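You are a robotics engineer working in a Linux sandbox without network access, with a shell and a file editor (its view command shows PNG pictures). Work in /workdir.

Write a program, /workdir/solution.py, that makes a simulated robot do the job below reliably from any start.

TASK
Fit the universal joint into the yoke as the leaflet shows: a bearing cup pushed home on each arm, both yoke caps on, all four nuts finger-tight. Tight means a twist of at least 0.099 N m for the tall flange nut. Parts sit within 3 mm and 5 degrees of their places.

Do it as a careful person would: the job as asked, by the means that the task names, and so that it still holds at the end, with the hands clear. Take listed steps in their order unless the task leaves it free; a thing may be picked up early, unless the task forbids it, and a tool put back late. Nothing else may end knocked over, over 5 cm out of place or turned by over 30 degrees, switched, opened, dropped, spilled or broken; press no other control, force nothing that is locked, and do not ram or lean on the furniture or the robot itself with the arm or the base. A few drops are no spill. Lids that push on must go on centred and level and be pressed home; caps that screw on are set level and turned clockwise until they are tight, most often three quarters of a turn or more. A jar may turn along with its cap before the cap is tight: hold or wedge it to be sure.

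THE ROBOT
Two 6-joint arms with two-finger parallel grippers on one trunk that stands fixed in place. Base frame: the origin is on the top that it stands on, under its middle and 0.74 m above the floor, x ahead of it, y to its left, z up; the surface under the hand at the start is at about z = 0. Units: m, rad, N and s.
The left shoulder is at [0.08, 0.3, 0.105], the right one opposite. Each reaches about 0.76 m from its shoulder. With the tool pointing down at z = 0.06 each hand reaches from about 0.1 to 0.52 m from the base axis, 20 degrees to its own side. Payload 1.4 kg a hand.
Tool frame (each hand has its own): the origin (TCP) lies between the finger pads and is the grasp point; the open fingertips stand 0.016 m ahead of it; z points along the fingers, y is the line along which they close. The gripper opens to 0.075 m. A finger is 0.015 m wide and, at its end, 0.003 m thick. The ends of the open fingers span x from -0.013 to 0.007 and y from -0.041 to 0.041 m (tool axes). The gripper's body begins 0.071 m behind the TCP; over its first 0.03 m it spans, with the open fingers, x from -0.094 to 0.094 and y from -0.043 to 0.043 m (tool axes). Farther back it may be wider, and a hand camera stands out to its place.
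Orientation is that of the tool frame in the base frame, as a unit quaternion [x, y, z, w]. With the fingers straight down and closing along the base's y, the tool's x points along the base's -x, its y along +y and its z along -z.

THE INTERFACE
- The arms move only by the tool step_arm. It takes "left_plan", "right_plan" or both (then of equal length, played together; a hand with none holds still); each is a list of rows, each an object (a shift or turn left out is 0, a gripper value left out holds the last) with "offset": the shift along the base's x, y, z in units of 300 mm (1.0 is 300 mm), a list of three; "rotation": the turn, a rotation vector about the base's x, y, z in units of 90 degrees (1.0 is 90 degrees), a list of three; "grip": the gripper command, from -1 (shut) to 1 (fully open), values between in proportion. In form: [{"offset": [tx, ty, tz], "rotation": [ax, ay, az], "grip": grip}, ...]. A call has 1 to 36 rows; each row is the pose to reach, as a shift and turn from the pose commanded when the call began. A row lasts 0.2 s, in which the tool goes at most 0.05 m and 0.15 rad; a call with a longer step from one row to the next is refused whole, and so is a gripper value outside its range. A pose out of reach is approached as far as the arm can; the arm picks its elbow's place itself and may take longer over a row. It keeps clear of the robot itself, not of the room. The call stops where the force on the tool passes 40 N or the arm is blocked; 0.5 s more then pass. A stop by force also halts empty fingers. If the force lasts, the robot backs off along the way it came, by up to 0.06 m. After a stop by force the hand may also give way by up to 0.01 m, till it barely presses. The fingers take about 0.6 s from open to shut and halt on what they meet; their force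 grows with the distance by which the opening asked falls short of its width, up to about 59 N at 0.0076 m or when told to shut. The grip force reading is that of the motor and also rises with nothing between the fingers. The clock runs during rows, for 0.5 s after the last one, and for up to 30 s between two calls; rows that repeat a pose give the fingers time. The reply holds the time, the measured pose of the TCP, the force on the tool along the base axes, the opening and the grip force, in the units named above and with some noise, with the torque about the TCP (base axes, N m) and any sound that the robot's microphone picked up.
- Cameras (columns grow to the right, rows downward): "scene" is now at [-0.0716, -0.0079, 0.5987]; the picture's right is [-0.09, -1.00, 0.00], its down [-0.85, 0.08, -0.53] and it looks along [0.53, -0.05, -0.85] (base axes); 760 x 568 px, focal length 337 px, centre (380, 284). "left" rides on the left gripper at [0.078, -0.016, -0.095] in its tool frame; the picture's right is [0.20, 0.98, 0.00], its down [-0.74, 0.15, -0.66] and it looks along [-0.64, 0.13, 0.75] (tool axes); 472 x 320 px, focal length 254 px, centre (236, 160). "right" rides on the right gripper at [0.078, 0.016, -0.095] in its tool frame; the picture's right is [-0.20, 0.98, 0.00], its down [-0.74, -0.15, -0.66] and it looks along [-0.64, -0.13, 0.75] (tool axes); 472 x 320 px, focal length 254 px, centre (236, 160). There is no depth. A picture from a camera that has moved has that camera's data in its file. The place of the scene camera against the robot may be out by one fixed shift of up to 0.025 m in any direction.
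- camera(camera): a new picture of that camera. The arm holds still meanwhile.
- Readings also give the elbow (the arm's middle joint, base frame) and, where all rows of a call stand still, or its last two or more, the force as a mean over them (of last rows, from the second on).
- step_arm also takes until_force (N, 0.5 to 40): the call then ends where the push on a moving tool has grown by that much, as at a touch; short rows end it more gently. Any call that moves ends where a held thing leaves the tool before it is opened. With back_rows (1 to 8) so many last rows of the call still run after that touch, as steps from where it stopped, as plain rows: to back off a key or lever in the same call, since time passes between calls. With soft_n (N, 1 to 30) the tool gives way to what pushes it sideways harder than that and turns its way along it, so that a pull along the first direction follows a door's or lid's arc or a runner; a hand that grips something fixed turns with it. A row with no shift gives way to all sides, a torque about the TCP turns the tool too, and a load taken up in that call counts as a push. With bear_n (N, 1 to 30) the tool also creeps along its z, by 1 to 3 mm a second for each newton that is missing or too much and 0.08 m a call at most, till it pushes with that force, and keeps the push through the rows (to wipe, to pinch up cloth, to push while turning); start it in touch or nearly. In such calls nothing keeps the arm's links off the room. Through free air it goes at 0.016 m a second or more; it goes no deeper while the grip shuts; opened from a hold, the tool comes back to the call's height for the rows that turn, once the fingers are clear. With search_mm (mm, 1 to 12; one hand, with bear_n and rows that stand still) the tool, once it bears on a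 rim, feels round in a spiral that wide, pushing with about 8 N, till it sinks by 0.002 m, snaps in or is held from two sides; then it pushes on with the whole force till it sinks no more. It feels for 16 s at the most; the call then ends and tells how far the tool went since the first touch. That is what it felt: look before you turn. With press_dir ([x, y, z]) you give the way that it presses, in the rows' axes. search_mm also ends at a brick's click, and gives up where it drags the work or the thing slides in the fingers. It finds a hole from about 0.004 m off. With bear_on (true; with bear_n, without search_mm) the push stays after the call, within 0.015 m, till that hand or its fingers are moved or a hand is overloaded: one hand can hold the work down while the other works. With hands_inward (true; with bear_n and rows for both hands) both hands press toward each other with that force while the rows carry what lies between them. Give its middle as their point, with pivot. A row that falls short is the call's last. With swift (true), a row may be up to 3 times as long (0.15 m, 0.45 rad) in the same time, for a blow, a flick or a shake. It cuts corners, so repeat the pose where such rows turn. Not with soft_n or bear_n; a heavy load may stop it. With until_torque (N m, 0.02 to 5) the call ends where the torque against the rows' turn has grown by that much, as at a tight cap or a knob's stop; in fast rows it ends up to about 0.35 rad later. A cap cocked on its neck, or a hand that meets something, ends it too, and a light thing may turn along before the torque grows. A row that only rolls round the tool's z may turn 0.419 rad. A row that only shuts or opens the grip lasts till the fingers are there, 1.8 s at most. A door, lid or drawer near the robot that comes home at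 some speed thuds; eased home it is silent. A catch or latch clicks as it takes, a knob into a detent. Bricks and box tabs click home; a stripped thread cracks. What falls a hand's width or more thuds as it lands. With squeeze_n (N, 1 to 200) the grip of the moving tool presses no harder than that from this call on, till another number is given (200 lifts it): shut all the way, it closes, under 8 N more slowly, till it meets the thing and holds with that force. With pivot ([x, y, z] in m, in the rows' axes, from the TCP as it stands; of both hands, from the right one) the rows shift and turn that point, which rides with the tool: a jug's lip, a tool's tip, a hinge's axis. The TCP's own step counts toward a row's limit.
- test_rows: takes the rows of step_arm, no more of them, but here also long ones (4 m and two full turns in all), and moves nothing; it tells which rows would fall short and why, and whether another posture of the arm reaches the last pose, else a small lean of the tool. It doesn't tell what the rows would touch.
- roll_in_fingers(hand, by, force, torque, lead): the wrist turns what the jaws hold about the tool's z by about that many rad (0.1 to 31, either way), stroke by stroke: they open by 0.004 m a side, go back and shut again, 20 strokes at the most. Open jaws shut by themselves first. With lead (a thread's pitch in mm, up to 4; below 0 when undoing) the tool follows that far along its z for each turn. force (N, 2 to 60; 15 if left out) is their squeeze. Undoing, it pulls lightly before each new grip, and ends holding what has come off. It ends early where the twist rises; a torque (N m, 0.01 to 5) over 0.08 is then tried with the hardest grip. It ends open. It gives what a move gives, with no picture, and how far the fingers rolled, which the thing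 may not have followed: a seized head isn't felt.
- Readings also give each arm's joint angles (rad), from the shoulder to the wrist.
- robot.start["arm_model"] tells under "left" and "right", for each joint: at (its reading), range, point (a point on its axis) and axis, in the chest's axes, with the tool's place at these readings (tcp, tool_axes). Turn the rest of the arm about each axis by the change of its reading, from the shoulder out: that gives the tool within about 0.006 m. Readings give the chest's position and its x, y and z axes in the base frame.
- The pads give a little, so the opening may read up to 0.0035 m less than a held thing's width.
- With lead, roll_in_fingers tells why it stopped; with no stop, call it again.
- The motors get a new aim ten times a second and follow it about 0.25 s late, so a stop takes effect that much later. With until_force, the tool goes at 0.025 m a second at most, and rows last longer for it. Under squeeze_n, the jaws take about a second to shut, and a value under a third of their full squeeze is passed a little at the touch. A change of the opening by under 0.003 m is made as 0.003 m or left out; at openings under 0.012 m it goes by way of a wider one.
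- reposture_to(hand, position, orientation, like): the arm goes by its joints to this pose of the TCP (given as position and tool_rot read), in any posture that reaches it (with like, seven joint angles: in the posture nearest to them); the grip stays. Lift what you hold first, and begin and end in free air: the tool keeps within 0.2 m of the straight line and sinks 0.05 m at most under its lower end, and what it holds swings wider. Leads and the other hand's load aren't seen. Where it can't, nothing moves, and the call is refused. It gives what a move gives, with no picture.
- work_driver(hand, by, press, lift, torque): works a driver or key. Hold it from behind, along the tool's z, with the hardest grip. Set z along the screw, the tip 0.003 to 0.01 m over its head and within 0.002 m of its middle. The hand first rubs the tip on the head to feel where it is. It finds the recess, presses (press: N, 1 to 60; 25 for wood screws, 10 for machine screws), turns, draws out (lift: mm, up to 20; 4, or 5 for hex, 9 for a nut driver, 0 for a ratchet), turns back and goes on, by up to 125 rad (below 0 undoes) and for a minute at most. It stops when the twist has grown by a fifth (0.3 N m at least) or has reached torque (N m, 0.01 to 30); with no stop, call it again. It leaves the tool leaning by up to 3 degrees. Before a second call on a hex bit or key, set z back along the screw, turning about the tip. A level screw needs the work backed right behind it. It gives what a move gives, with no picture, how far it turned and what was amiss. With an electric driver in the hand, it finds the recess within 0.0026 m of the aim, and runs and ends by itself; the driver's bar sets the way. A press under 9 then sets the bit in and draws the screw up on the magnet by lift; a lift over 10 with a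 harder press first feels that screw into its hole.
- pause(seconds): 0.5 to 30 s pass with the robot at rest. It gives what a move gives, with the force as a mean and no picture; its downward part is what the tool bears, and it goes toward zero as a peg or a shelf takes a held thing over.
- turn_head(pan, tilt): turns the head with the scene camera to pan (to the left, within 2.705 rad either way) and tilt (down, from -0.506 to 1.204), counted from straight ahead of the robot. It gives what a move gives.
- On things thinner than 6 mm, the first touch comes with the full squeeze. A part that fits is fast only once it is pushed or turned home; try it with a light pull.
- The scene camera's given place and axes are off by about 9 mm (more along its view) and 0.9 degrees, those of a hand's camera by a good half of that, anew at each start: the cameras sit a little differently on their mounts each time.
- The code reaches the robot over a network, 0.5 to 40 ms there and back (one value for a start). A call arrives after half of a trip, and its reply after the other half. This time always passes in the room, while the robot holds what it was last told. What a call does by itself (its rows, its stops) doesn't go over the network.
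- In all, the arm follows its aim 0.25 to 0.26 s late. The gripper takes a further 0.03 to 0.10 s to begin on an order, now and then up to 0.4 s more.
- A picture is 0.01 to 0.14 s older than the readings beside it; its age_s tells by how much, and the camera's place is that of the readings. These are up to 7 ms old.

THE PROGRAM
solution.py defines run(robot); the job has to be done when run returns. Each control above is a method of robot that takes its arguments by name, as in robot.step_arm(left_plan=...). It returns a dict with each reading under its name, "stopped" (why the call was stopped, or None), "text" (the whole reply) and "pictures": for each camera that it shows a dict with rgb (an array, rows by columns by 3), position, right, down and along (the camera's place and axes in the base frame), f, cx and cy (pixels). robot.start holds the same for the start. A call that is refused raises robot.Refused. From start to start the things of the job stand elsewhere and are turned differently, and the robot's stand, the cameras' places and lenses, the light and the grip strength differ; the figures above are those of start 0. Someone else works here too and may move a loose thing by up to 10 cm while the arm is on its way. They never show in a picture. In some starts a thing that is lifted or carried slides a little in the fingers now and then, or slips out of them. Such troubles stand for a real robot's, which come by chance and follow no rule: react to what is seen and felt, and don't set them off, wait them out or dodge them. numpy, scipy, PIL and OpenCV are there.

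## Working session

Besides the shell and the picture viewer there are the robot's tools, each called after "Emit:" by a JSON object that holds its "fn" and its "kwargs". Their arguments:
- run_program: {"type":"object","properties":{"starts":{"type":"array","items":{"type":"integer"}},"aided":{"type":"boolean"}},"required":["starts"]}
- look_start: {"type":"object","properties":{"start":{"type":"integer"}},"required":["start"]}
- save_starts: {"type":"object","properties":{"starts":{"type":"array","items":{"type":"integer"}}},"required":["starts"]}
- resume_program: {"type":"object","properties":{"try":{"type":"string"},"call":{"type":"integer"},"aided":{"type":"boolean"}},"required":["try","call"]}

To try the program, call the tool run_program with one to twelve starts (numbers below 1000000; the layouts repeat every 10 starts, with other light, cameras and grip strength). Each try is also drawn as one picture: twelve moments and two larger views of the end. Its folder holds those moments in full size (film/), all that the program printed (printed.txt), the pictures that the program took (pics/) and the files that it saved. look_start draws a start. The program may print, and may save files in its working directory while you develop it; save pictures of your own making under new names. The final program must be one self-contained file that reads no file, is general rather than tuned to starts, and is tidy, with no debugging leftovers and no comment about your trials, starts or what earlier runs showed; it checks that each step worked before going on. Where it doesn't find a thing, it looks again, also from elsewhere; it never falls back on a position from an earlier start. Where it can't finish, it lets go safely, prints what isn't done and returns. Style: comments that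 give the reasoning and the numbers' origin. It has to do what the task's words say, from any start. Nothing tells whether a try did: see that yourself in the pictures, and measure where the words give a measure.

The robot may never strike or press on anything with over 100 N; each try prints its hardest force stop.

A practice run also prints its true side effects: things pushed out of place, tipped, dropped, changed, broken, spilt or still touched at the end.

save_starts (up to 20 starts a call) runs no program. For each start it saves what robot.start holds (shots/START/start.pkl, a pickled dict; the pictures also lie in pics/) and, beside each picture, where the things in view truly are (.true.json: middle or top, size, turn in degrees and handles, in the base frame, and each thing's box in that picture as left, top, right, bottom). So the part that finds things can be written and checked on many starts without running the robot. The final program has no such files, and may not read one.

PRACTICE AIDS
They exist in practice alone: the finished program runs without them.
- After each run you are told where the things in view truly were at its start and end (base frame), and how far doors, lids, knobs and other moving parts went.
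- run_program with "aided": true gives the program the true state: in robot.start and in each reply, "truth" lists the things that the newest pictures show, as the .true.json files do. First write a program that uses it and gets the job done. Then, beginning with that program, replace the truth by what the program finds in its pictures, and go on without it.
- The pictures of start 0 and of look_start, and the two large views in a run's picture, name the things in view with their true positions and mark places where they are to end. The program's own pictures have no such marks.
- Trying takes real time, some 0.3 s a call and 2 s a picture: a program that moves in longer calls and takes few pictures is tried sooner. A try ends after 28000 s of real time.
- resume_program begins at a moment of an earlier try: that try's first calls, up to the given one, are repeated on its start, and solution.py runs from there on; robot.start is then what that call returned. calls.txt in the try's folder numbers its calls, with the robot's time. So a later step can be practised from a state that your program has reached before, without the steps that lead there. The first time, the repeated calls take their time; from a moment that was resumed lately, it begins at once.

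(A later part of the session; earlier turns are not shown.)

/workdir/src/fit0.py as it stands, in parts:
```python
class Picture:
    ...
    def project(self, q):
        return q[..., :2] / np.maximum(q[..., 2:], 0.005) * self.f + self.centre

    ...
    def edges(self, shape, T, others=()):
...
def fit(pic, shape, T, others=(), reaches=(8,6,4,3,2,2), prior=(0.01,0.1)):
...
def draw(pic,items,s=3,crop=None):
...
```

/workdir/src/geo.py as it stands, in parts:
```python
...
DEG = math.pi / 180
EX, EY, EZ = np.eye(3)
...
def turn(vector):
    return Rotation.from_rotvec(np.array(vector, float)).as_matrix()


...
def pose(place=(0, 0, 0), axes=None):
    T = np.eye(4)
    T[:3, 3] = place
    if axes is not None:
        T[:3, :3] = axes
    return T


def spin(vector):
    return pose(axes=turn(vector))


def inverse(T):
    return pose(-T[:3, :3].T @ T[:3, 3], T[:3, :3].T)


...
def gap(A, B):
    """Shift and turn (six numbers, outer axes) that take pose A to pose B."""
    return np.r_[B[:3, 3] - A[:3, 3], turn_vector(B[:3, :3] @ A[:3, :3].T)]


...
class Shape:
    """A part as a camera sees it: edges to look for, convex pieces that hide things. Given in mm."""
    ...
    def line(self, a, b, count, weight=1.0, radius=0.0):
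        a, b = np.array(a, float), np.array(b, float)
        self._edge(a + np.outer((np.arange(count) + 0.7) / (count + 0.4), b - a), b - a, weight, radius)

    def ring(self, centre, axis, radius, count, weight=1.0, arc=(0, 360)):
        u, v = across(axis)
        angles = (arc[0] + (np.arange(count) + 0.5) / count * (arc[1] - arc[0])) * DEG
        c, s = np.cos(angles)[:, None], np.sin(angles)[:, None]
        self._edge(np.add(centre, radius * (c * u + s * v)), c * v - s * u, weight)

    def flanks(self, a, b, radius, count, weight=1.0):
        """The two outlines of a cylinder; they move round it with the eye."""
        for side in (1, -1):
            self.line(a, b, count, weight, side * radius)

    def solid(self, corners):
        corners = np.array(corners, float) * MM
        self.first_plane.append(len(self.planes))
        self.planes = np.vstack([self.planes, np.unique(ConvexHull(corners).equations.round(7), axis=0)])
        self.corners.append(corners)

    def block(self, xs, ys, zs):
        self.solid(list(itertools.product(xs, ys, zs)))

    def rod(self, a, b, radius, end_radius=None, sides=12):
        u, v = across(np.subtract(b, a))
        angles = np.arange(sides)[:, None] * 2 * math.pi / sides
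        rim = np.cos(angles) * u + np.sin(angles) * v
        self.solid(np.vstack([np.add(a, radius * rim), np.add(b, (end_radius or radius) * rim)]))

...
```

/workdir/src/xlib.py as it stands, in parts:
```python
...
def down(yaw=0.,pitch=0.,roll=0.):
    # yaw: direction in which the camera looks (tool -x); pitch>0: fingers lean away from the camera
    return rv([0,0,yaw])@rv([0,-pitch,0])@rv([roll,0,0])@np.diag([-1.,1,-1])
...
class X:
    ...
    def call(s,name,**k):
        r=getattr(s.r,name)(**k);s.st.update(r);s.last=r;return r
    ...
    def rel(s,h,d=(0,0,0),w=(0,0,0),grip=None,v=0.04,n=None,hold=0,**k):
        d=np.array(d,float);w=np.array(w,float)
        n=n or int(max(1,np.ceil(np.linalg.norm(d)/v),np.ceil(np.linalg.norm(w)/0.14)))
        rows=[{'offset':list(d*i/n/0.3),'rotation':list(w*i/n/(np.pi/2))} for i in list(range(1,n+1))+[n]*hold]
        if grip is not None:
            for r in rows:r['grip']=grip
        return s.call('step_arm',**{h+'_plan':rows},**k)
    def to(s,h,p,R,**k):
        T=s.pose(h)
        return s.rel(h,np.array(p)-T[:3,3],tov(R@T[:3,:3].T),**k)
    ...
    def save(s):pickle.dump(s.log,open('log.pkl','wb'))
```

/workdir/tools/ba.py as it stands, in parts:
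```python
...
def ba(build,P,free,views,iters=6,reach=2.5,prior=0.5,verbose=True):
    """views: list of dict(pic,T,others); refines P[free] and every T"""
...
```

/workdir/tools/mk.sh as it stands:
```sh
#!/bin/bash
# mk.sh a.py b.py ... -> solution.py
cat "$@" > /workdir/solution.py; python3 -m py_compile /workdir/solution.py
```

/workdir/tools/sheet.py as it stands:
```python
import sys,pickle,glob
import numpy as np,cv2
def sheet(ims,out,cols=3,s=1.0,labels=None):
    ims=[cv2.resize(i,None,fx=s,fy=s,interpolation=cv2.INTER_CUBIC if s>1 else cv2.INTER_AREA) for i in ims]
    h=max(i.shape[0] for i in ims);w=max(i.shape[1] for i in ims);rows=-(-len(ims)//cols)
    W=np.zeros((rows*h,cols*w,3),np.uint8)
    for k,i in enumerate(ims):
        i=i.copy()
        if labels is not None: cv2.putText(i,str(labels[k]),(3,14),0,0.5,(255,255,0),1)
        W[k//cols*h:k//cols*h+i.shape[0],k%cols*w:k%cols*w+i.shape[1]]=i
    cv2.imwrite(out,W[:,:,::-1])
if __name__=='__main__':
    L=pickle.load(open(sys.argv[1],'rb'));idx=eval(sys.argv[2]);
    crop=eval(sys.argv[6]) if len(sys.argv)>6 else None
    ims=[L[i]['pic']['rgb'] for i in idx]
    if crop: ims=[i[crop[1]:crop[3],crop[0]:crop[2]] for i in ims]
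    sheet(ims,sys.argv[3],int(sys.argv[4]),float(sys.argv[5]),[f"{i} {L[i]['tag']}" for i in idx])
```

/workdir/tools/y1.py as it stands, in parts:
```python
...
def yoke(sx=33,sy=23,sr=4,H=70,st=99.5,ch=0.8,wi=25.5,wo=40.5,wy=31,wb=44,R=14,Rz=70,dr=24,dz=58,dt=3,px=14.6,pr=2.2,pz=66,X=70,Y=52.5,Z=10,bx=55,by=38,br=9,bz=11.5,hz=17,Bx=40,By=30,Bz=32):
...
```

View /workdir/v/a.png

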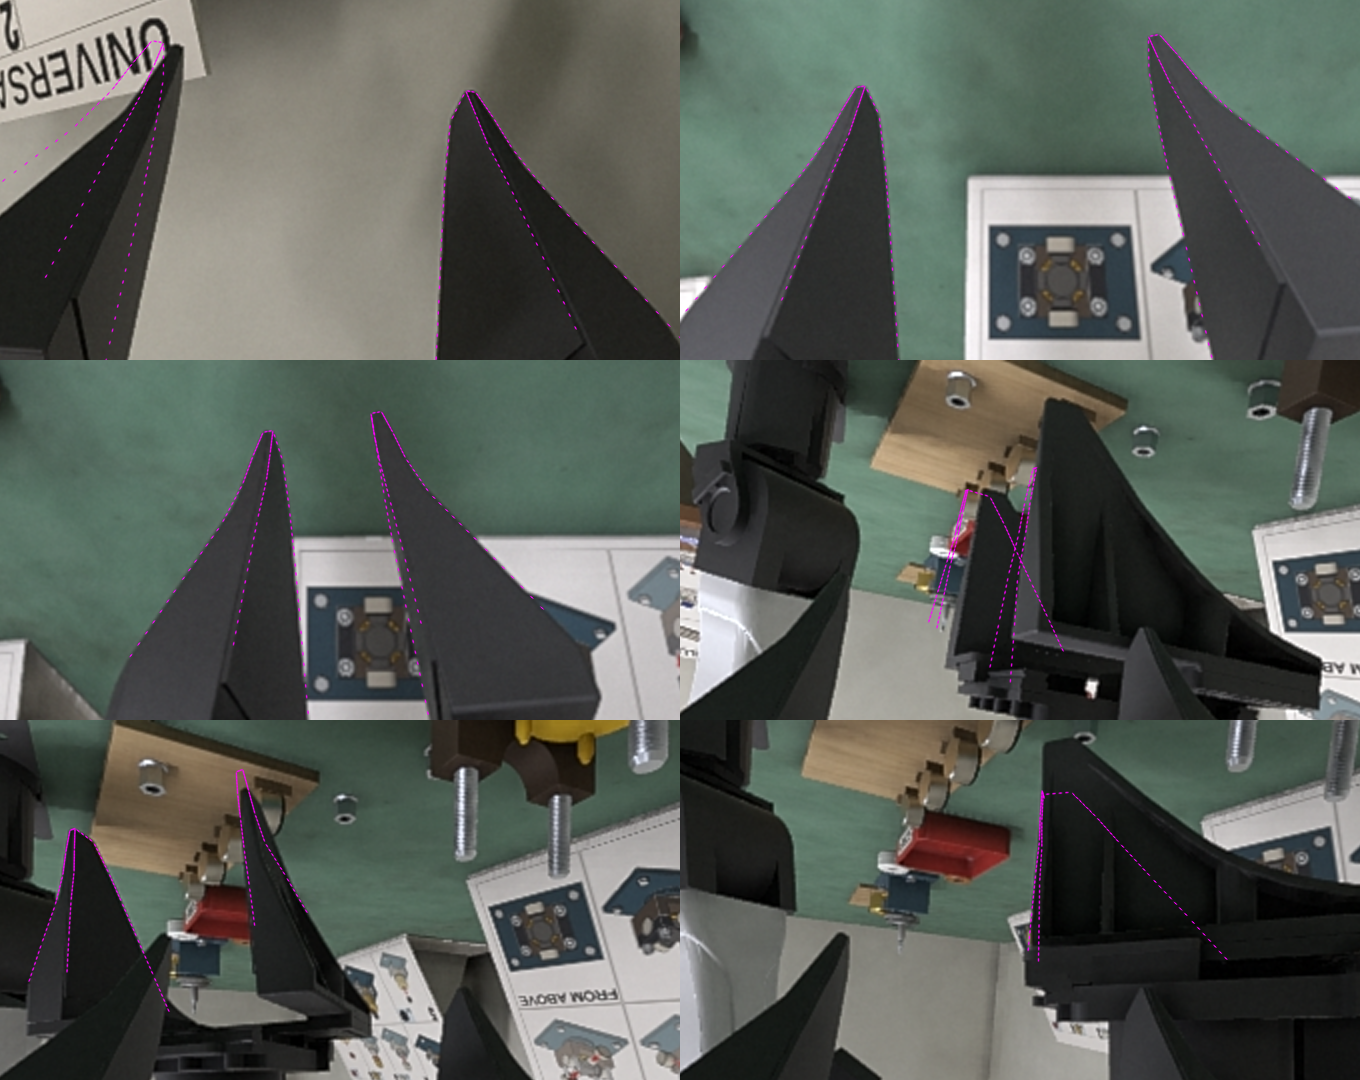

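```bash
cd /workdir; cat >> src/fit0.py <<'E'

def edge_maps(pic):
    if not hasattr(pic,'maps'):
        gx,gy=(cv2.Sobel(pic.smooth,cv2.CV_32F,*d,ksize=3)/8 for d in((1,0),(0,1)))
        xx,xy,yy=(gx*gx).sum(2),(gx*gy).sum(2),(gy*gy).sum(2)
        m=np.sqrt(xx+yy);ang=0.5*np.arctan2(2*xy,xx-yy);firm=m/(m+6+0.08*pic.smooth.mean(2))
        pic.maps=np.array([cv2.GaussianBlur((firm*(np.cos(ang-k*np.pi/8)**8-0.27)).astype(np.float32),(0,0),0.8) for k in range(8)])
    return pic.maps
def shift_search(pic,items,T,R):
    """items: (shape, local pose, others)"""
    maps=np.pad(edge_maps(pic),((0,0),(R,R),(R,R)));sc=np.zeros((2*R+1,2*R+1),np.float32);W=0;qs=[]
    for shape,loc in items:
        index,q,pixels,normals=pic.edges(shape,T@loc);qs.append(q)
        k=np.round(np.arctan2(normals[:,1],normals[:,0])/(np.pi/8)).astype(int)%8
        for (x,y),kk,w in zip(np.round(pixels).astype(int),k,shape.weights[index]):
            sc+=w*maps[kk,y:y+2*R+1,x:x+2*R+1];W+=w
    if W==0:return -1,T
    y,x=np.unravel_index(sc.argmax(),sc.shape);c=np.vstack(qs).mean(0)
    c2=c+np.array([x-R,y-R,0])*c[2]/pic.f
    return sc.max()/W,pose(c2-c)@T
E
cat > tools/p1.py <<'E'
exec(open('tools/ba.py').read())
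import inspect
def spider(hr=18,ht=12,hc=2.5,hc2=2.5,nr=9,nl=24.5,ar=7.5,al=38.5,ch=1.3,ch2=1.3):
    s=Shape();s.rod((0,0,-ht+hc2),(0,0,ht-hc2),hr,sides=16);s.rod((0,0,ht-hc2),(0,0,ht),hr,hr-hc,sides=16)
    s.ring((0,0,ht),EZ,hr-hc,32,0.5);s.ring((0,0,ht-hc2),EZ,hr,32);s.ring((0,0,hc2-ht),EZ,hr,24,0.5)
    for d in(EX,-EX,EY,-EY):
        s.rod(d*12,d*nl,nr);s.rod(d*nl,d*(al-ch2),ar);s.flanks(d*(hr-1),d*nl,nr,3);s.flanks(d*nl,d*(al-ch2),ar,5)
        s.ring(d*nl,d,nr,16,0.5);s.ring(d*nl,d,ar,16);s.ring(d*(al-ch2),d,ar,14,0.5);s.ring(d*al,d,ar-ch,14)
    return s
def cap(L=33,W=8,H=19,R=14,Rz=0,hx=23,hr=4.75):
    s=Shape();s.block((-L,L),(-W,W),(Rz+R,H))
    for a in(1,-1):
        s.block((a*R,a*L),(-W,W),(0,H));s.solid([(a*x,y,z) for y in(-W,W) for x,z in((0,Rz+R),(R,Rz+R),(R,Rz+0.42*R))])
        s.line((-L,a*W,H),(L,a*W,H),24);s.ring((a*hx,0,H),EZ,hr,16);s.ring((0,a*W,Rz),EY,R,16,arc=(190,350))
        for z in(0,H):s.line((a*L,-W,z),(a*L,W,z),6)
        for b in(1,-1):s.line((a*L,b*W,0),(a*L,b*W,H),6);s.line((a*R,b*W,0),(a*L,b*W,0),6)
    return s
def cup(R=13.5,L=8.5,sr=13,sl=6,ch=1):
    s=Shape();s.rod((-L+ch,0,0),(sl,0,0),R,sides=20);s.rod((sl,0,0),(L,0,0),sr,sides=20)
    s.flanks((-L+ch,0,0),(sl,0,0),R,7);s.ring((-L+ch,0,0),EX,R,36);s.ring((-L,0,0),EX,R-ch,36,0.5);s.ring((sl,0,0),EX,R,36);s.ring((L,0,0),EX,sr,36)
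    return s
def nut(A=6.5,H=13,fr=8,ft=1.5,hr=3.6):
    s=Shape();s.rod((0,0,0),(0,0,ft),fr);c=[A/math.cos(30*DEG)*np.array([math.cos(k*60*DEG),math.sin(k*60*DEG),0]) for k in range(7)]
    s.solid([p+z*EZ for p in c for z in(ft,H)]);s.ring((0,0,H),EZ,hr,16);s.ring((0,0,0),EZ,fr,24);s.ring((0,0,ft),EZ,fr,24,0.5)
    for a,b in zip(c,c[1:]):s.line(a+H*EZ,b+H*EZ,4);s.line(a+ft*EZ,a+H*EZ,4,0.5);s.line(a+ft*EZ,b+ft*EZ,3,0.5)
    return s
def defaults(f):return {k:v.default for k,v in inspect.signature(f).parameters.items()}
if __name__=='__main__':
  L=pickle.load(open('runs/004_start7/log.pkl','rb'));ims=[]
  mt={'right':None}
  for f,idx,W,fixed,yaws in((spider,range(39,44),pose([0.194,0.236,0.012],turn([0,0,-70*DEG])),('al','ht'),(0,)),(cap,range(44,49),pose([0.34,0.368,0],turn([0,0,77*DEG])),('L',),(0,)),(cup,range(19,30),pose([0.219,-0.288,0.022],turn([0,0,-5*DEG])),('R',),(0,)),(nut,range(30,33),pose([0.303,-0.163,0],turn([0,0,-79*DEG])),('fr','H'),range(0,60,10))):
    P=defaults(f);S=f(**P);views=[]
    for i in idx:
        pic=Picture(L[i]['pic']);T0=inverse(pic.told)@W
        sc,T=max((shift_search(pic,[(S,np.eye(4))],pose(T0[:3,3]*(k-1))@T0@spin([0,0,y*DEG]),22) for k in(0.96,1,1.04) for y in yaws),key=lambda r:r[0])
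        T,inl=fit(pic,S,T,reaches=(4,3,3,2,2),prior=(0.005,0.03));print(f.__name__,i,round(sc,2),round(inl,2),(gap(W,pic.told@T)*[1e3,1e3,1e3,57.3,57.3,57.3]).round(1))
        views.append(dict(pic=pic,T=T))
    free=[k for k in P if k not in fixed];P=ba(f,P,free,views,reach=3,verbose=False);P=ba(f,P,free,views,reach=2)
    S=f(**P)
    for v in (views[0],views[len(views)//2],views[-1]):
        c=v['pic'].project(v['T'][:3,3]).astype(int);r=80 if f in(spider,cap) else 40;c=np.maximum(c,r)
        ims.append(draw(v['pic'],[(S,v['T'],(),(255,0,255))],200//r,(c[0]-r,c[1]-r,c[0]+r,c[1]+r)))
  sheet(ims,'v/a.png',3)
E
time python3 tools/p1.py
```

```text
spider 39 0.09 0.61 [ 0.1 10.9 -2.3 -0.5  1.6 -0.6]
spider 40 0.11 0.59 [ 6.2  9.8 -2.6 -0.7  0.6 -1.4]
spider 41 0.12 0.52 [ 9.3  5.1 -1.6  0.9  0.5 -0.6]
spider 42 0.14 0.65 [ 8.8 -0.5 -3.2  0.5  1.8 -1.1]
spider 43 0.14 0.58 [ 4.5 -4.4 -5.9 -1.   0.7 -1.4]
med 0.295 inl 0.811 hr=17.04(0.04) hc=2.56(0.08) hc2=2.29(0.12) nr=10.10(0.04) nl=23.94(0.05) ar=8.13(0.03) ch=1.40(0.08) ch2=1.88(0.07)
cap 44 0.29 0.88 [ 6.4 -0.3 -3.   0.5  0.2  0.5]
cap 45 0.3 0.86 [ 5.4  4.8 -2.2  1.1  0.3  0.9]
cap 46 0.23 0.83 [ 0.9  8.  -2.9  0.6  1.6  0.9]
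cap 47 0.22 0.81 [-5.5  7.  -4.2  1.4  1.2  0.7]
cap 48 0.27 0.85 [ 6.8  3.5 -2.4  0.6  0.9  1. ]
med 0.134 inl 0.963 W=7.91(0.03) H=18.67(0.15) R=13.52(0.24) Rz=0.40(0.39) hx=23.16(0.06) hr=4.35(0.03)
cup 19 0.19 0.72 [ 5.6 -4.  -0.   0.1  1.4 -1.7]
cup 20 0.21 0.86 [ 5.6  1.3  0.5  0.1  1.  -1.2]
cup 21 0.23 0.87 [ 2.5  5.  -0.   0.1  1.1 -1. ]
cup 22 0.22 0.88 [-2.   5.9  0.2  0.1  1.5 -1. ]
cup 23 0.19 0.69 [-5.6  4.7 -0.5  0.1  1.3 -0.4]
cup 24 0.16 0.7 [ 13.5   0.7 -12.6  -0.   -0.   -1.7]
cup 25 0.18 0.5 [ 5.8 -0.3  9.5  0.1  1.  -0.8]
cup 26 0.21 0.73 [-4.4  5.8  0.1  0.2  1.9 -1. ]
cup 27 0.24 0.82 [ 2.6  4.4  0.1  0.1  1.2 -1.2]
cup 28 0.21 0.79 [ 5.6 -2.2  0.4  0.1  1.5 -1.8]
cup 29 0.15 0.69 [ 4.4 -6.9  0.4 -0.  -0.3 -1.3]
med 0.193 inl 0.868 L=8.03(0.04) sr=12.99(0.09) sl=5.44(0.05) ch=0.06(0.05)
nut 30 0.26 0.78 [ 3.2  5.6  3.1 -0.9 -2.  29.7]
nut 31 0.26 0.79 [ 1.1  6.9  2.3 -0.2 -2.3 29.8]
nut 32 0.23 0.78 [-2.3  7.7  2.6  0.7 -1.5 29.8]
med 0.176 inl 0.917 A=6.28(0.09) ft=0.42(0.32) hr=3.94(0.07)
real	0m3.942s
user	0m3.889s
sys	0m0.168s
```

View /workdir/v/a.png

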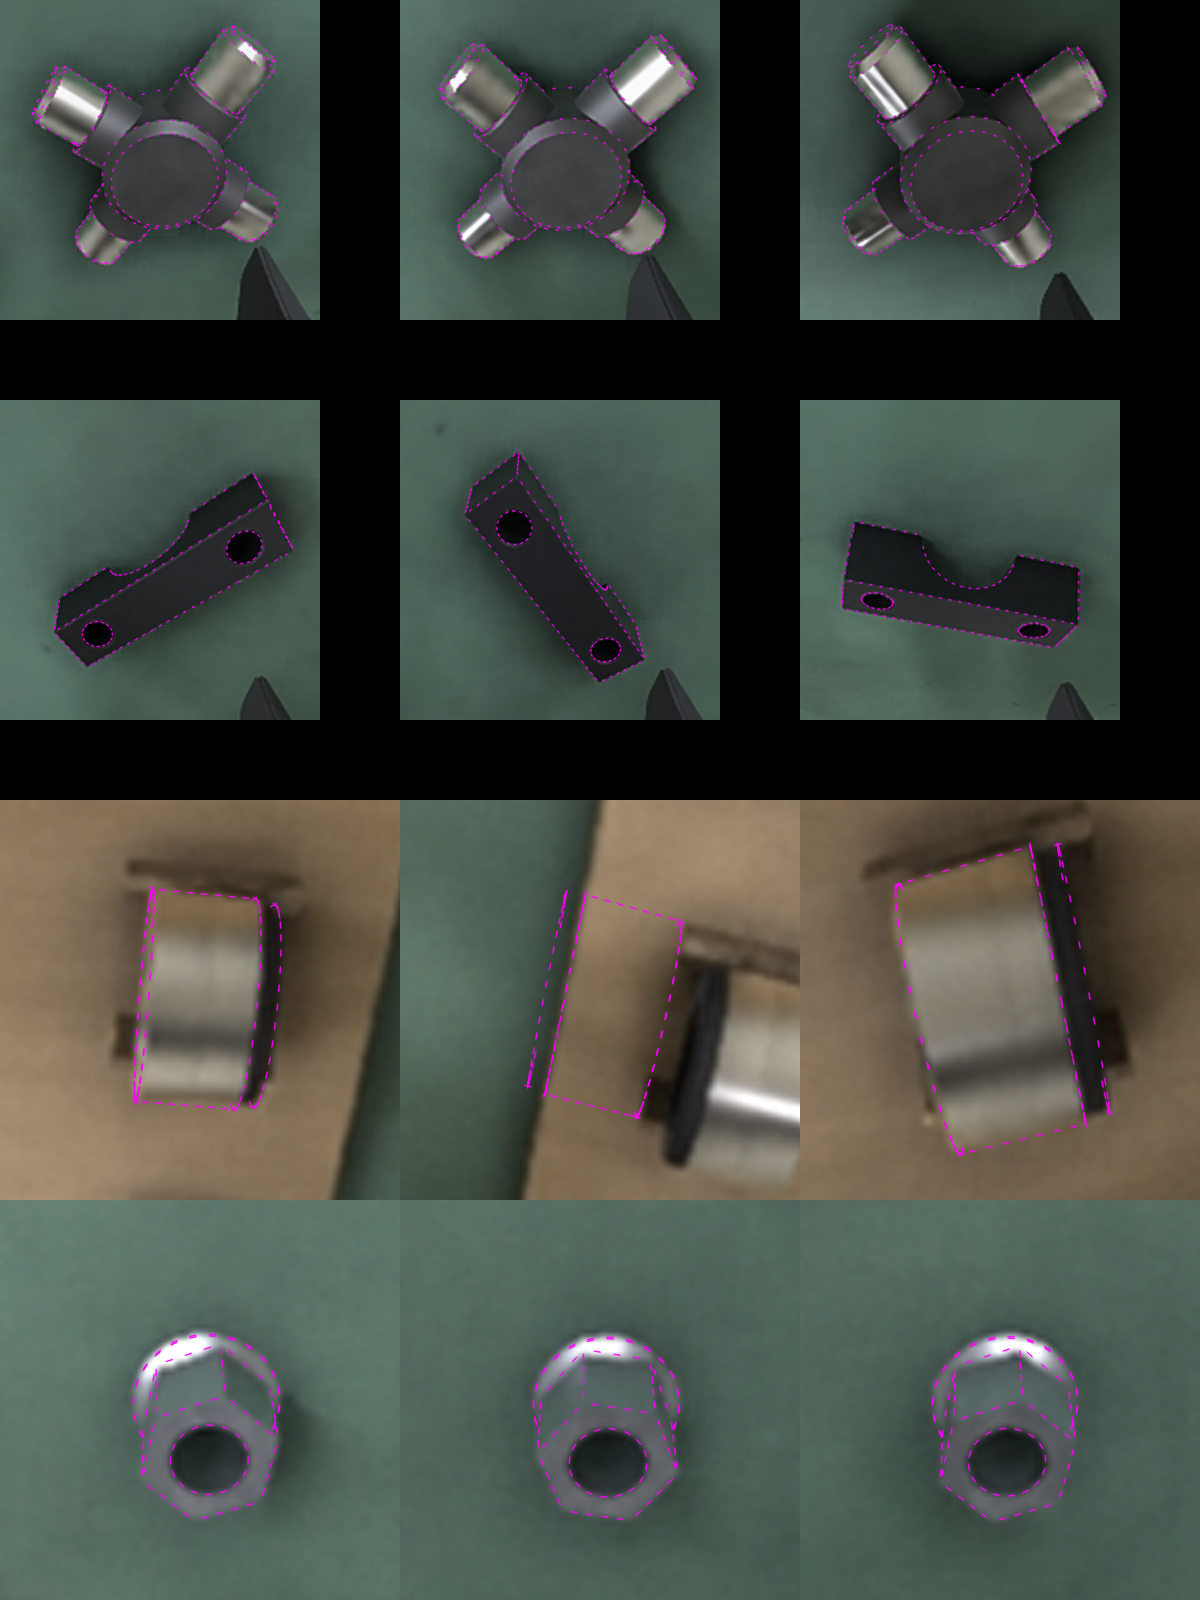

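```bash
cd /workdir; cat > src/e3.py <<'E'
def run(robot):
    x=X(robot);h='right'
    x.to(h,[0.29,-0.1,0.14],down(0.5))
    x.to(h,[0.285,-0.045,0.125],down(0.0),hold=2)
    x.pic(h,'0')
    c=np.zeros(3);p0=np.array(x.st[h+'_position'])
    def st(d,hold,**k):
        nonlocal c
        d=np.array(d)*1e-3;c=c+d
        x.rel(h,d,hold=hold,**k);x.pic(h,str((c*1e3).round(1)))
        print('cmd',(c*1e3).round(1),'got',((np.array(x.st[h+'_position'])-p0)*1e3).round(1),x.st[h+'_ft_force'],x.st['t'])
    for hold in (0,3):
      for ax in range(3):
        e=np.eye(3)[ax]
        for s in (1,1,1,-1,-1,-1,0,4,-4):
            st(e*s,hold)
    for k in range(3):
        x.call('pause',seconds=1);print(((np.array(x.st[h+'_position'])-p0)*1e3).round(1))
    x.save()
E
tools/mk.sh src/xlib.py src/e3.py
```

```text
(no output)
```

Emit:
{"fn": "run_program", "kwargs": {"starts": [27], "aided": true}}

```text
start 27: the program ran to its end; ended at 64 s after 114 calls; force stops 0; side effects: none; picture: runs/008_start27/film.png
truly, at the start (base frame, m): new joint spider middle [0.194, 0.236, 0.012], turned -70.0 degrees; bearing cup middle [0.224, -0.232, 0.022], turned -95.0 degrees; bearing cup middle [0.219, -0.288, 0.022], turned -95.0 degrees; bearing cup middle [0.215, -0.344, 0.022], turned -95.0 degrees; yoke cap middle [0.34, 0.368, 0.01], turned 77.0 degrees; yoke cap middle [0.427, 0.235, 0.01], turned -127.0 degrees; tall flange nut middle [0.303, -0.163, 0.007], turned -79.0 degrees; tall flange nut middle [0.096, 0.001, 0.007], turned -111.0 degrees; tall flange nut middle [0.281, -0.237, 0.007], turned 125.0 degrees; tall flange nut middle [0.158, -0.233, 0.015], turned 87.0 degrees; universal joint leaflet middle [0.58, -0.128, 0.133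], turned -99.0 degrees; joint parts board middle [0.185, -0.314, 0.008], turned -95.0 degrees; scrap tray middle [0.275, -0.51, 0.015], turned -90.0 degrees; brown float middle [0.325, -0.64, 0.01], turned -90.0 degrees; new float middle [0.235, -0.64, 0.01], turned -90.0 degrees
truly, at the end (base frame, m): new joint spider middle [0.194, 0.236, 0.012], turned -70.0 degrees; bearing cup middle [0.224, -0.232, 0.022], turned -95.0 degrees; bearing cup middle [0.219, -0.288, 0.022], turned -95.0 degrees; bearing cup middle [0.215, -0.344, 0.022], turned -95.0 degrees; yoke cap middle [0.34, 0.368, 0.01], turned 77.0 degrees; yoke cap middle [0.427, 0.235, 0.01], turned -127.0 degrees; tall flange nut middle [0.303, -0.163, 0.007], turned -79.0 degrees; tall flange nut middle [0.096, 0.001, 0.007], turned -111.0 degrees; tall flange nut middle [0.281, -0.237, 0.007], turned 125.0 degrees; tall flange nut middle [0.158, -0.233, 0.015], turned 87.0 degrees; universal joint leaflet middle [0.58, -0.128, 0.133], turned -99.0 degrees; joint parts board middle [0.185, -0.314, 0.008], turned -95.0 degrees
1.4] [-0.5, -0.4, 0.1] 11.6
cmd [0. 3. 0.] got [ 2.   3.6 -0.2] [-2.3, -3.9, -1.9] 12.3
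cmd [0. 2. 0.] got [ 2.2  3.3 -0.1] [1.5, 1.4, 1.1] 13.1
cmd [0. 1. 0.] got [ 2.3  3.1 -0.1] [1.0, 0.9, 2.6] 13.8
cmd [0. 0. 0.] got [ 1.4  2.1 -1.1] [4.1, 3.6, 2.1] 14.5
cmd [0. 0. 0.] got [ 1.3  2.1 -1.2] [4.1, 2.4, 1.8] 15.3
cmd [0. 4. 0.] got [1.7 4.8 0.1] [-4.4, -5.7, -2.9] 16.0
cmd [0. 0. 0.] got [ 1.6  2.3 -0.6] [3.5, 4.2, 1.1] 16.8
cmd [0. 0. 1.] got [ 1.3  2.1 -0.2] [1.5, 1.2, -0.9] 17.5
cmd [0. 0. 2.] got [1.3 2.3 0.3] [0.7, 0.8, -1.6] 18.2
cmd [0. 0. 3.] got [1.5 2.1 1.4] [0.6, 1.8, -0.3] 19.0
cmd [0. 0. 2.] got [1.6 2.2 1.4] [-0.3, 1.8, -0.4] 19.7
cmd [0. 0. 1.] got [1.3 1.4 0.9] [2.0, 2.4, 1.5] 20.4
cmd [0. 0. 0.] got [0.2 0.7 0.1] [2.2, 2.0, 0.3] 21.2
cmd [0. 0. 0.] got [0.2 0.8 0. ] [1.0, 2.2, 0.8] 21.9
cmd [0. 0. 4.] got [0.9 1.4 2.7] [-1.6, -1.9, -1.4] 22.7
cmd [0. 0. 0.] got [ 1.   0.6 -0.6] [-0.9, 0.7, 0.1] 23.4
cmd [1. 0. 0.] got [1.6 0.8 0.1] [-4.1, -1.4, -1.7] 24.7
cmd [2. 0. 0.] got [2.6 1.2 0.4] [-2.6, -3.1, -2.3] 26.1
cmd [3. 0. 0.] got [ 3.5  0.9 -0.3] [-3.4, -1.8, -1.8] 27.4
cmd [2. 0. 0.] got [ 3.2  1.2 -0.1] [0.5, 1.0, 0.8] 28.7
cmd [1. 0. 0.] got [ 1.9  0.5 -0.8] [3.1, 2.8, 0.6] 30.1
cmd [0. 0. 0.] got [ 0.7  0.3 -0.8] [-0.7, -0.6, -0.5] 31.4
cmd [0. 0. 0.] got [ 0.8  0.3 -0.7] [-0.2, 0.1, -2.1] 32.8
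cmd [4. 0. 0.] got [ 4.1  1.1 -0.1] [-3.5, -2.4, -0.8] 34.1
cmd [0. 0. 0.] got [ 1.3  0.1 -0.6] [3.7, 4.3, 1.3] 35.4
cmd [0. 1. 0.] got [ 1.   1.2 -0.2] [-0.6, -2.1, -1.2] 36.8
cmd [0. 2. 0.] got [ 0.9  1.3 -0.2] [1.2, 0.6, 0.1] 38.1
cmd [0. 3. 0.] got [0.4 2.5 0.3] [-2.4, -2.8, -1.9] 39.4
cmd [0. 2. 0.] got [0.5 2.5 0.3] [-2.3, -2.4, -1.2] 40.8
cmd [0. 1. 0.] got [1.1 1.9 0.5] [-2.3, -0.9, -0.8] 42.1
cmd [0. 0. 0.] got [1.3 1.5 0.4] [0.2, 1.5, -0.1] 43.5
cmd [0. 0. 0.] got [1.3 1.5 0.4] [0.7, 0.4, 0.1] 44.8
cmd [0. 4. 0.] got [1.6 4.7 0.4] [-2.9, -4.3, -3.3] 46.1
cmd [0. 0. 0.] got [ 1.   1.  -0.6] [2.5, 4.2, 0.8] 47.5
cmd [0. 0. 1.] got [1.6 1.3 0.4] [-0.4, 0.5, -1.9] 48.8
cmd [0. 0. 2.] got [1.5 1.3 0.9] [-0.5, 0.3, -1.6] 50.2
cmd [0. 0. 3.] got [1.6 1.2 1.4] [0.0, 0.0, -1.0] 51.5
cmd [0. 0. 2.] got [1.6 1.2 1.4] [2.2, 3.7, -0.3] 52.8
cmd [0. 0. 1.] got [1.3 1.1 0.7] [2.3, 3.6, 1.1] 54.2
cmd [0. 0. 0.] got [0.8 1.  0.5] [2.9, 2.6, 1.3] 55.5
cmd [0. 0. 0.] got [0.7 0.9 0.5] [1.1, 2.4, 1.6] 56.9
cmd [0. 0. 4.] got [1.5 1.1 3.4] [2.0, 2.3, 1.3] 58.2
cmd [0. 0. 0.] got [0.5 0.4 0. ] [3.5, 2.9, 1.5] 59.5
[0.5 0.3 0. ]
[0.5 0.3 0. ]
[0.4 0.3 0.1]
```

```bash
cd /workdir; cat > tools/c1.py <<'E'
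exec(open('tools/y1.py').read().split("if __name__")[0])
L=pickle.load(open('runs/007_start27/log.pkl','rb'));P,_=pickle.load(open('v/y1.pkl','rb'));S=yoke(**P)
Y=pose([0.2716,-0.0465,-0.002],turn([0,0,-1.5615]));tcp=np.array([0,-0.002,0.124])
T=None;sc=np.array([1e3]*3+[57.3]*3)
for i,l in enumerate(L):
    pic=Picture(l['pic'])
    if T is None:
        s,T=shift_search(pic,[(S,np.eye(4))],inverse(pic.told)@Y,30);T,_=fit(pic,S,T)
    else: T=inverse(pic.told)@last@T
    last=pic.told
    T,inl=fit(pic,S,T,reaches=(4,3,2,2));C=Y@inverse(T)@pose(tcp);R=pic.told@pose(tcp)
    if i==0:C0,R0=C,R
    a,b=gap(R0,R)*sc,gap(C0,C)*sc
    print(l['tag'].ljust(16),'read',a.round(1),'true-read',(b-a).round(2),round(inl,2))
E
python3 tools/c1.py; tail -3 runs/007_start27/printed.txt
```

```text
Traceback (most recent call last):
  File "/workdir/tools/c1.py", line 2, in <module>
    L=pickle.load(open('runs/007_start27/log.pkl','rb'));P,_=pickle.load(open('v/y1.pkl','rb'));S=yoke(**P)
                  ~~~~^^^^^^^^^^^^^^^^^^^^^^^^^^^^^^^^^
FileNotFoundError: [Errno 2] No such file or directory: 'runs/007_start27/log.pkl'
tail: cannot open 'runs/007_start27/printed.txt' for reading: No such file or directory
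```

```bash
cd /workdir; sed -i 's/007_start27/008_start27/' tools/c1.py; python3 tools/c1.py | awk 'NR%2==1' | sed 's/  */ /g'
```

```text
0 read [0. 0. 0. 0. 0. 0.] true-read [0. 0. 0. 0. 0. 0.] 0.85
[2. 0. 0.] read [ 3.5 1.2 0.4 0.2 -0.2 -0.2] true-read [-1.06 1.13 -0.01 0.11 -0.04 0.19] 0.87
[2. 0. 0.] read [ 3.4 1.2 0.6 0.2 -0.2 -0.2] true-read [-0.96 1.09 -0.2 0.12 -0.03 0.19] 0.88
[0. 0. 0.] read [ 1.8 1.4 0.1 0.1 -0.1 -0. ] true-read [ 0.12 0.4 -0.38 0.02 0.02 0.04] 0.87
[4. 0. 0.] read [ 5.1 1.9 0.1 0.2 -0.2 -0.3] true-read [-0.8 1.39 0.11 0.11 -0.04 0.26] 0.87
[0. 1. 0.] read [ 1.8 2.3 -1.3 -0.1 0.1 -0. ] true-read [ 0.18 -0. -0.4 0.05 0.08 0. ] 0.89
[0. 3. 0.] read [ 1.9 3.8 -0.2 0.1 -0.1 0. ] true-read [ 0.38 0.17 -0.1 0.09 -0.05 -0.01] 0.89
[0. 1. 0.] read [ 2.2 3.3 -0.2 0.1 -0.1 -0. ] true-read [ 0.05 0.65 -0.16 0.06 0.01 0.06] 0.88
[0. 0. 0.] read [ 1.4 2.2 -1.4 -0.1 0.1 -0.1] true-read [-0.36 0.57 -0.22 0.02 0.04 0.13] 0.87
[0. 0. 0.] read [ 1.5 2.4 -0.6 -0.1 0. -0.3] true-read [-1.05 1.36 -0.43 0.06 0.02 0.3 ] 0.86
[0. 0. 2.] read [ 1. 2.2 0.1 -0.1 0.1 -0.3] true-read [-0.73 1.3 -0.51 0.08 -0. 0.27] 0.88
[0. 0. 2.] read [ 1.5 2.5 1.2 -0. -0. -0.3] true-read [-0.84 1.15 -0.43 0.08 0.01 0.26] 0.89
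[0. 0. 0.] read [ 0.3 0.9 0.1 -0.2 0.2 -0.3] true-read [-1.14 1. -0.26 0.06 0.04 0.23] 0.87
[0. 0. 4.] read [ 0.8 1.7 2.5 -0. -0. -0.3] true-read [-0.59 1.16 -0.17 0.09 -0.01 0.22] 0.85
[1. 0. 0.] read [ 1.4 0.9 -0.3 -0.1 0. -0.4] true-read [-1.22 1.19 0.16 0.06 -0.04 0.25] 0.87
[3. 0. 0.] read [ 3.5 1. -0.4 -0. -0. -0.4] true-read [-1.33 1.12 0.06 0.04 0.01 0.27] 0.88
[1. 0. 0.] read [ 1.7 0.6 -0.7 -0.2 0.1 -0.3] true-read [-0.32 0.75 -0.52 -0.05 0.02 0.13] 0.86
[0. 0. 0.] read [ 0.9 0.5 -1.2 -0.2 0.1 -0.2] true-read [-0.12 0.38 -0.04 -0.01 0.01 0.04] 0.84
[0. 0. 0.] read [ 1.2 0.3 -0.5 -0.1 0.1 -0.2] true-read [-0.3 0.44 -0.55 -0.03 0.06 0.08] 0.88
[0. 2. 0.] read [ 1. 1.5 -0.3 -0. -0. -0. ] true-read [ 0.21 -0.05 -0.04 0.02 -0.02 0.01] 0.88
[0. 2. 0.] read [ 0.4 2.6 0.3 0. -0.1 0. ] true-read [ 0.2 0.04 -0.2 0.06 -0.01 0. ] 0.87
[0. 0. 0.] read [ 1.1 1.5 0.2 0. -0.1 -0.2] true-read [-0.53 1. -0.16 0.07 -0.02 0.22] 0.87
[0. 4. 0.] read [ 1.5 4.7 0.5 0.1 -0.2 -0. ] true-read [ 0.4 0.16 -0.05 0.1 -0.04 0.02] 0.87
[0. 0. 1.] read [ 1.5 1.4 0.1 0.1 -0.1 -0.3] true-read [-1.08 1.32 -0.33 0.03 -0.02 0.25] 0.88
[0. 0. 3.] read [ 1.4 1.2 1.3 0.1 -0.2 -0.3] true-read [-0.92 1.41 -0.53 0.04 0.02 0.27] 0.87
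[0. 0. 1.] read [ 1.3 1.3 0.6 0.1 -0.1 -0.3] true-read [-1.04 0.95 -0.24 -0.06 0.05 0.24] 0.88
[0. 0. 0.] read [ 0.8 1.4 0.4 0. -0. -0.2] true-read [-0.83 0.52 -0.33 0.01 -0.02 0.19] 0.87
[0. 0. 0.] read [ 0.5 0.6 -0.4 -0. -0. -0.3] true-read [-0.95 0.96 -0.19 -0.02 0.06 0.23] 0.87
```

```bash
cd /workdir
python3 - <<'E'
import pickle,json,numpy as np,cv2
exec(open('src/geo.py').read());exec(open('src/fit0.py').read())
def ch(c): c=np.asarray(c,float)+4; l=np.log(c); return np.stack([l[...,0]-l[...,2],l[...,1]-(l[...,0]+l[...,2])/2],-1)
rows=[]
for i in range(40):
    s=pickle.load(open(f'shots/{i}/start.pkl','rb'));t=json.load(open(f'shots/{i}/pics/000_scene.true.json'))
    o=[]
    for c in('scene','right','left'):
        im=cv2.GaussianBlur(s['pictures'][c]['rgb'].astype(np.float32),(0,0),1.2);k=ch(im);g=(k[...,1]>0.12)&(k[...,0]<0.2)
        m=np.median(k[g],0) if g.sum()>500 else np.zeros(2);o+=[*m,np.median(im[g].mean(1)) if g.sum()>500 else 0]
        if c=='scene':
            kk=k-m;br=im.mean(2)/o[2]
            def med(mask):return [*np.median(kk[mask],0),np.median(br[mask])]
            b=[x for x in t['things'] if x['name']=='joint parts board'][0]['box'];box=np.zeros(g.shape,bool);box[b[1]:b[3],b[0]:b[2]]=1
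            extra=med(box&(kk[...,0]>0.45))+med((kk[...,0]>1.2)&(kk[...,1]>0.1))+med((kk[...,0]<-0.3)&(kk[...,1]<-0.1))+med(br>1.7)+list(np.percentile(np.abs(kk[g]),90,axis=0))
    rows.append(o+extra)
R=np.array(rows);np.set_printoptions(linewidth=200,suppress=True)
names='scene_a scene_b scene_l right_a right_b right_l left_a left_b left_l wood_a wood_b wood_l yel_a yel_b yel_l blue_a blue_b blue_l white_a white_b white_l sp_a sp_b'.split()
for n,c in zip(names,R.T):print(n,np.percentile(c,[0,10,50,90,100]).round(2))
L=pickle.load(open('runs/004_start7/log.pkl','rb'))
for i in range(1,49,4):
    im=cv2.GaussianBlur(L[i]['pic']['rgb'].astype(np.float32),(0,0),1.2);k=ch(im);g=(k[...,1]>0.12)&(k[...,0]<0.2);print(i,np.median(k[g],0).round(3),np.median(im[g].mean(1)).round(),ch(im[250:270,150:170].mean((0,1))).round(2),im[250:270,150:170].mean().round())
E
```

```text
scene_a [-0.27 -0.15 -0.05  0.06  0.08]
scene_b [0.16 0.18 0.19 0.2  0.21]
scene_l [66.71 68.53 81.18 88.74 98.69]
right_a [-0.26 -0.17 -0.06  0.02  0.15]
right_b [0.17 0.18 0.19 0.21 0.22]
right_l [ 71.95  78.52  88.59 105.99 120.76]
left_a [-0.23 -0.15 -0.05  0.03  0.16]
left_b [0.18 0.19 0.2  0.22 0.27]
left_l [ 21.96  25.13  85.21 101.45 121.82]
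wood_a [0.49 0.5  0.52 0.54 0.55]
wood_b [-0.14 -0.14 -0.13 -0.13 -0.13]
wood_l [0.93 0.96 1.16 1.47 1.65]
yel_a [1.37 1.48 1.53 1.55 1.57]
yel_b [0.29 0.3  0.32 0.34 0.41]
yel_l [0.97 0.98 1.23 1.32 1.35]
blue_a [-1.12 -0.85 -0.34 -0.32 -0.31]
blue_b [-0.35 -0.33 -0.12 -0.12 -0.12]
blue_l [0.46 0.61 0.64 0.77 0.85]
white_a [0.07 0.11 0.13 0.14 0.15]
white_b [-0.2  -0.19 -0.19 -0.18 -0.17]
white_l [1.82 1.9  2.07 2.17 2.28]
sp_a [0.02 0.03 0.03 0.04 0.05]
sp_b [0.02 0.02 0.02 0.03 0.03]
1 [-0.108  0.173] 95.0 [0.01 0.03] 37.0
5 [-0.11  0.18] 98.0 [-0.05  0.02] 44.0
9 [-0.112  0.168] 114.0 [0.   0.03] 36.0
13 [-0.111  0.18 ] 102.0 [0.02 0.03] 36.0
17 [-0.107  0.175] 102.0 [0.02 0.03] 33.0
21 [-0.113  0.178] 99.0 [0.   0.03] 36.0
25 [-0.098  0.176] 99.0 [-0.05  0.  ] 53.0
29 [-0.089  0.176] 86.0 [0.1 0. ] 35.0
33 [-0.113  0.176] 111.0 [0.   0.01] 45.0
37 [-0.115  0.178] 101.0 [-0.05  0.03] 73.0
41 [-0.145  0.186] 95.0 [-0.14  0.18] 103.0
45 [-0.134  0.188] 95.0 [-0.13  0.19] 101.0
```

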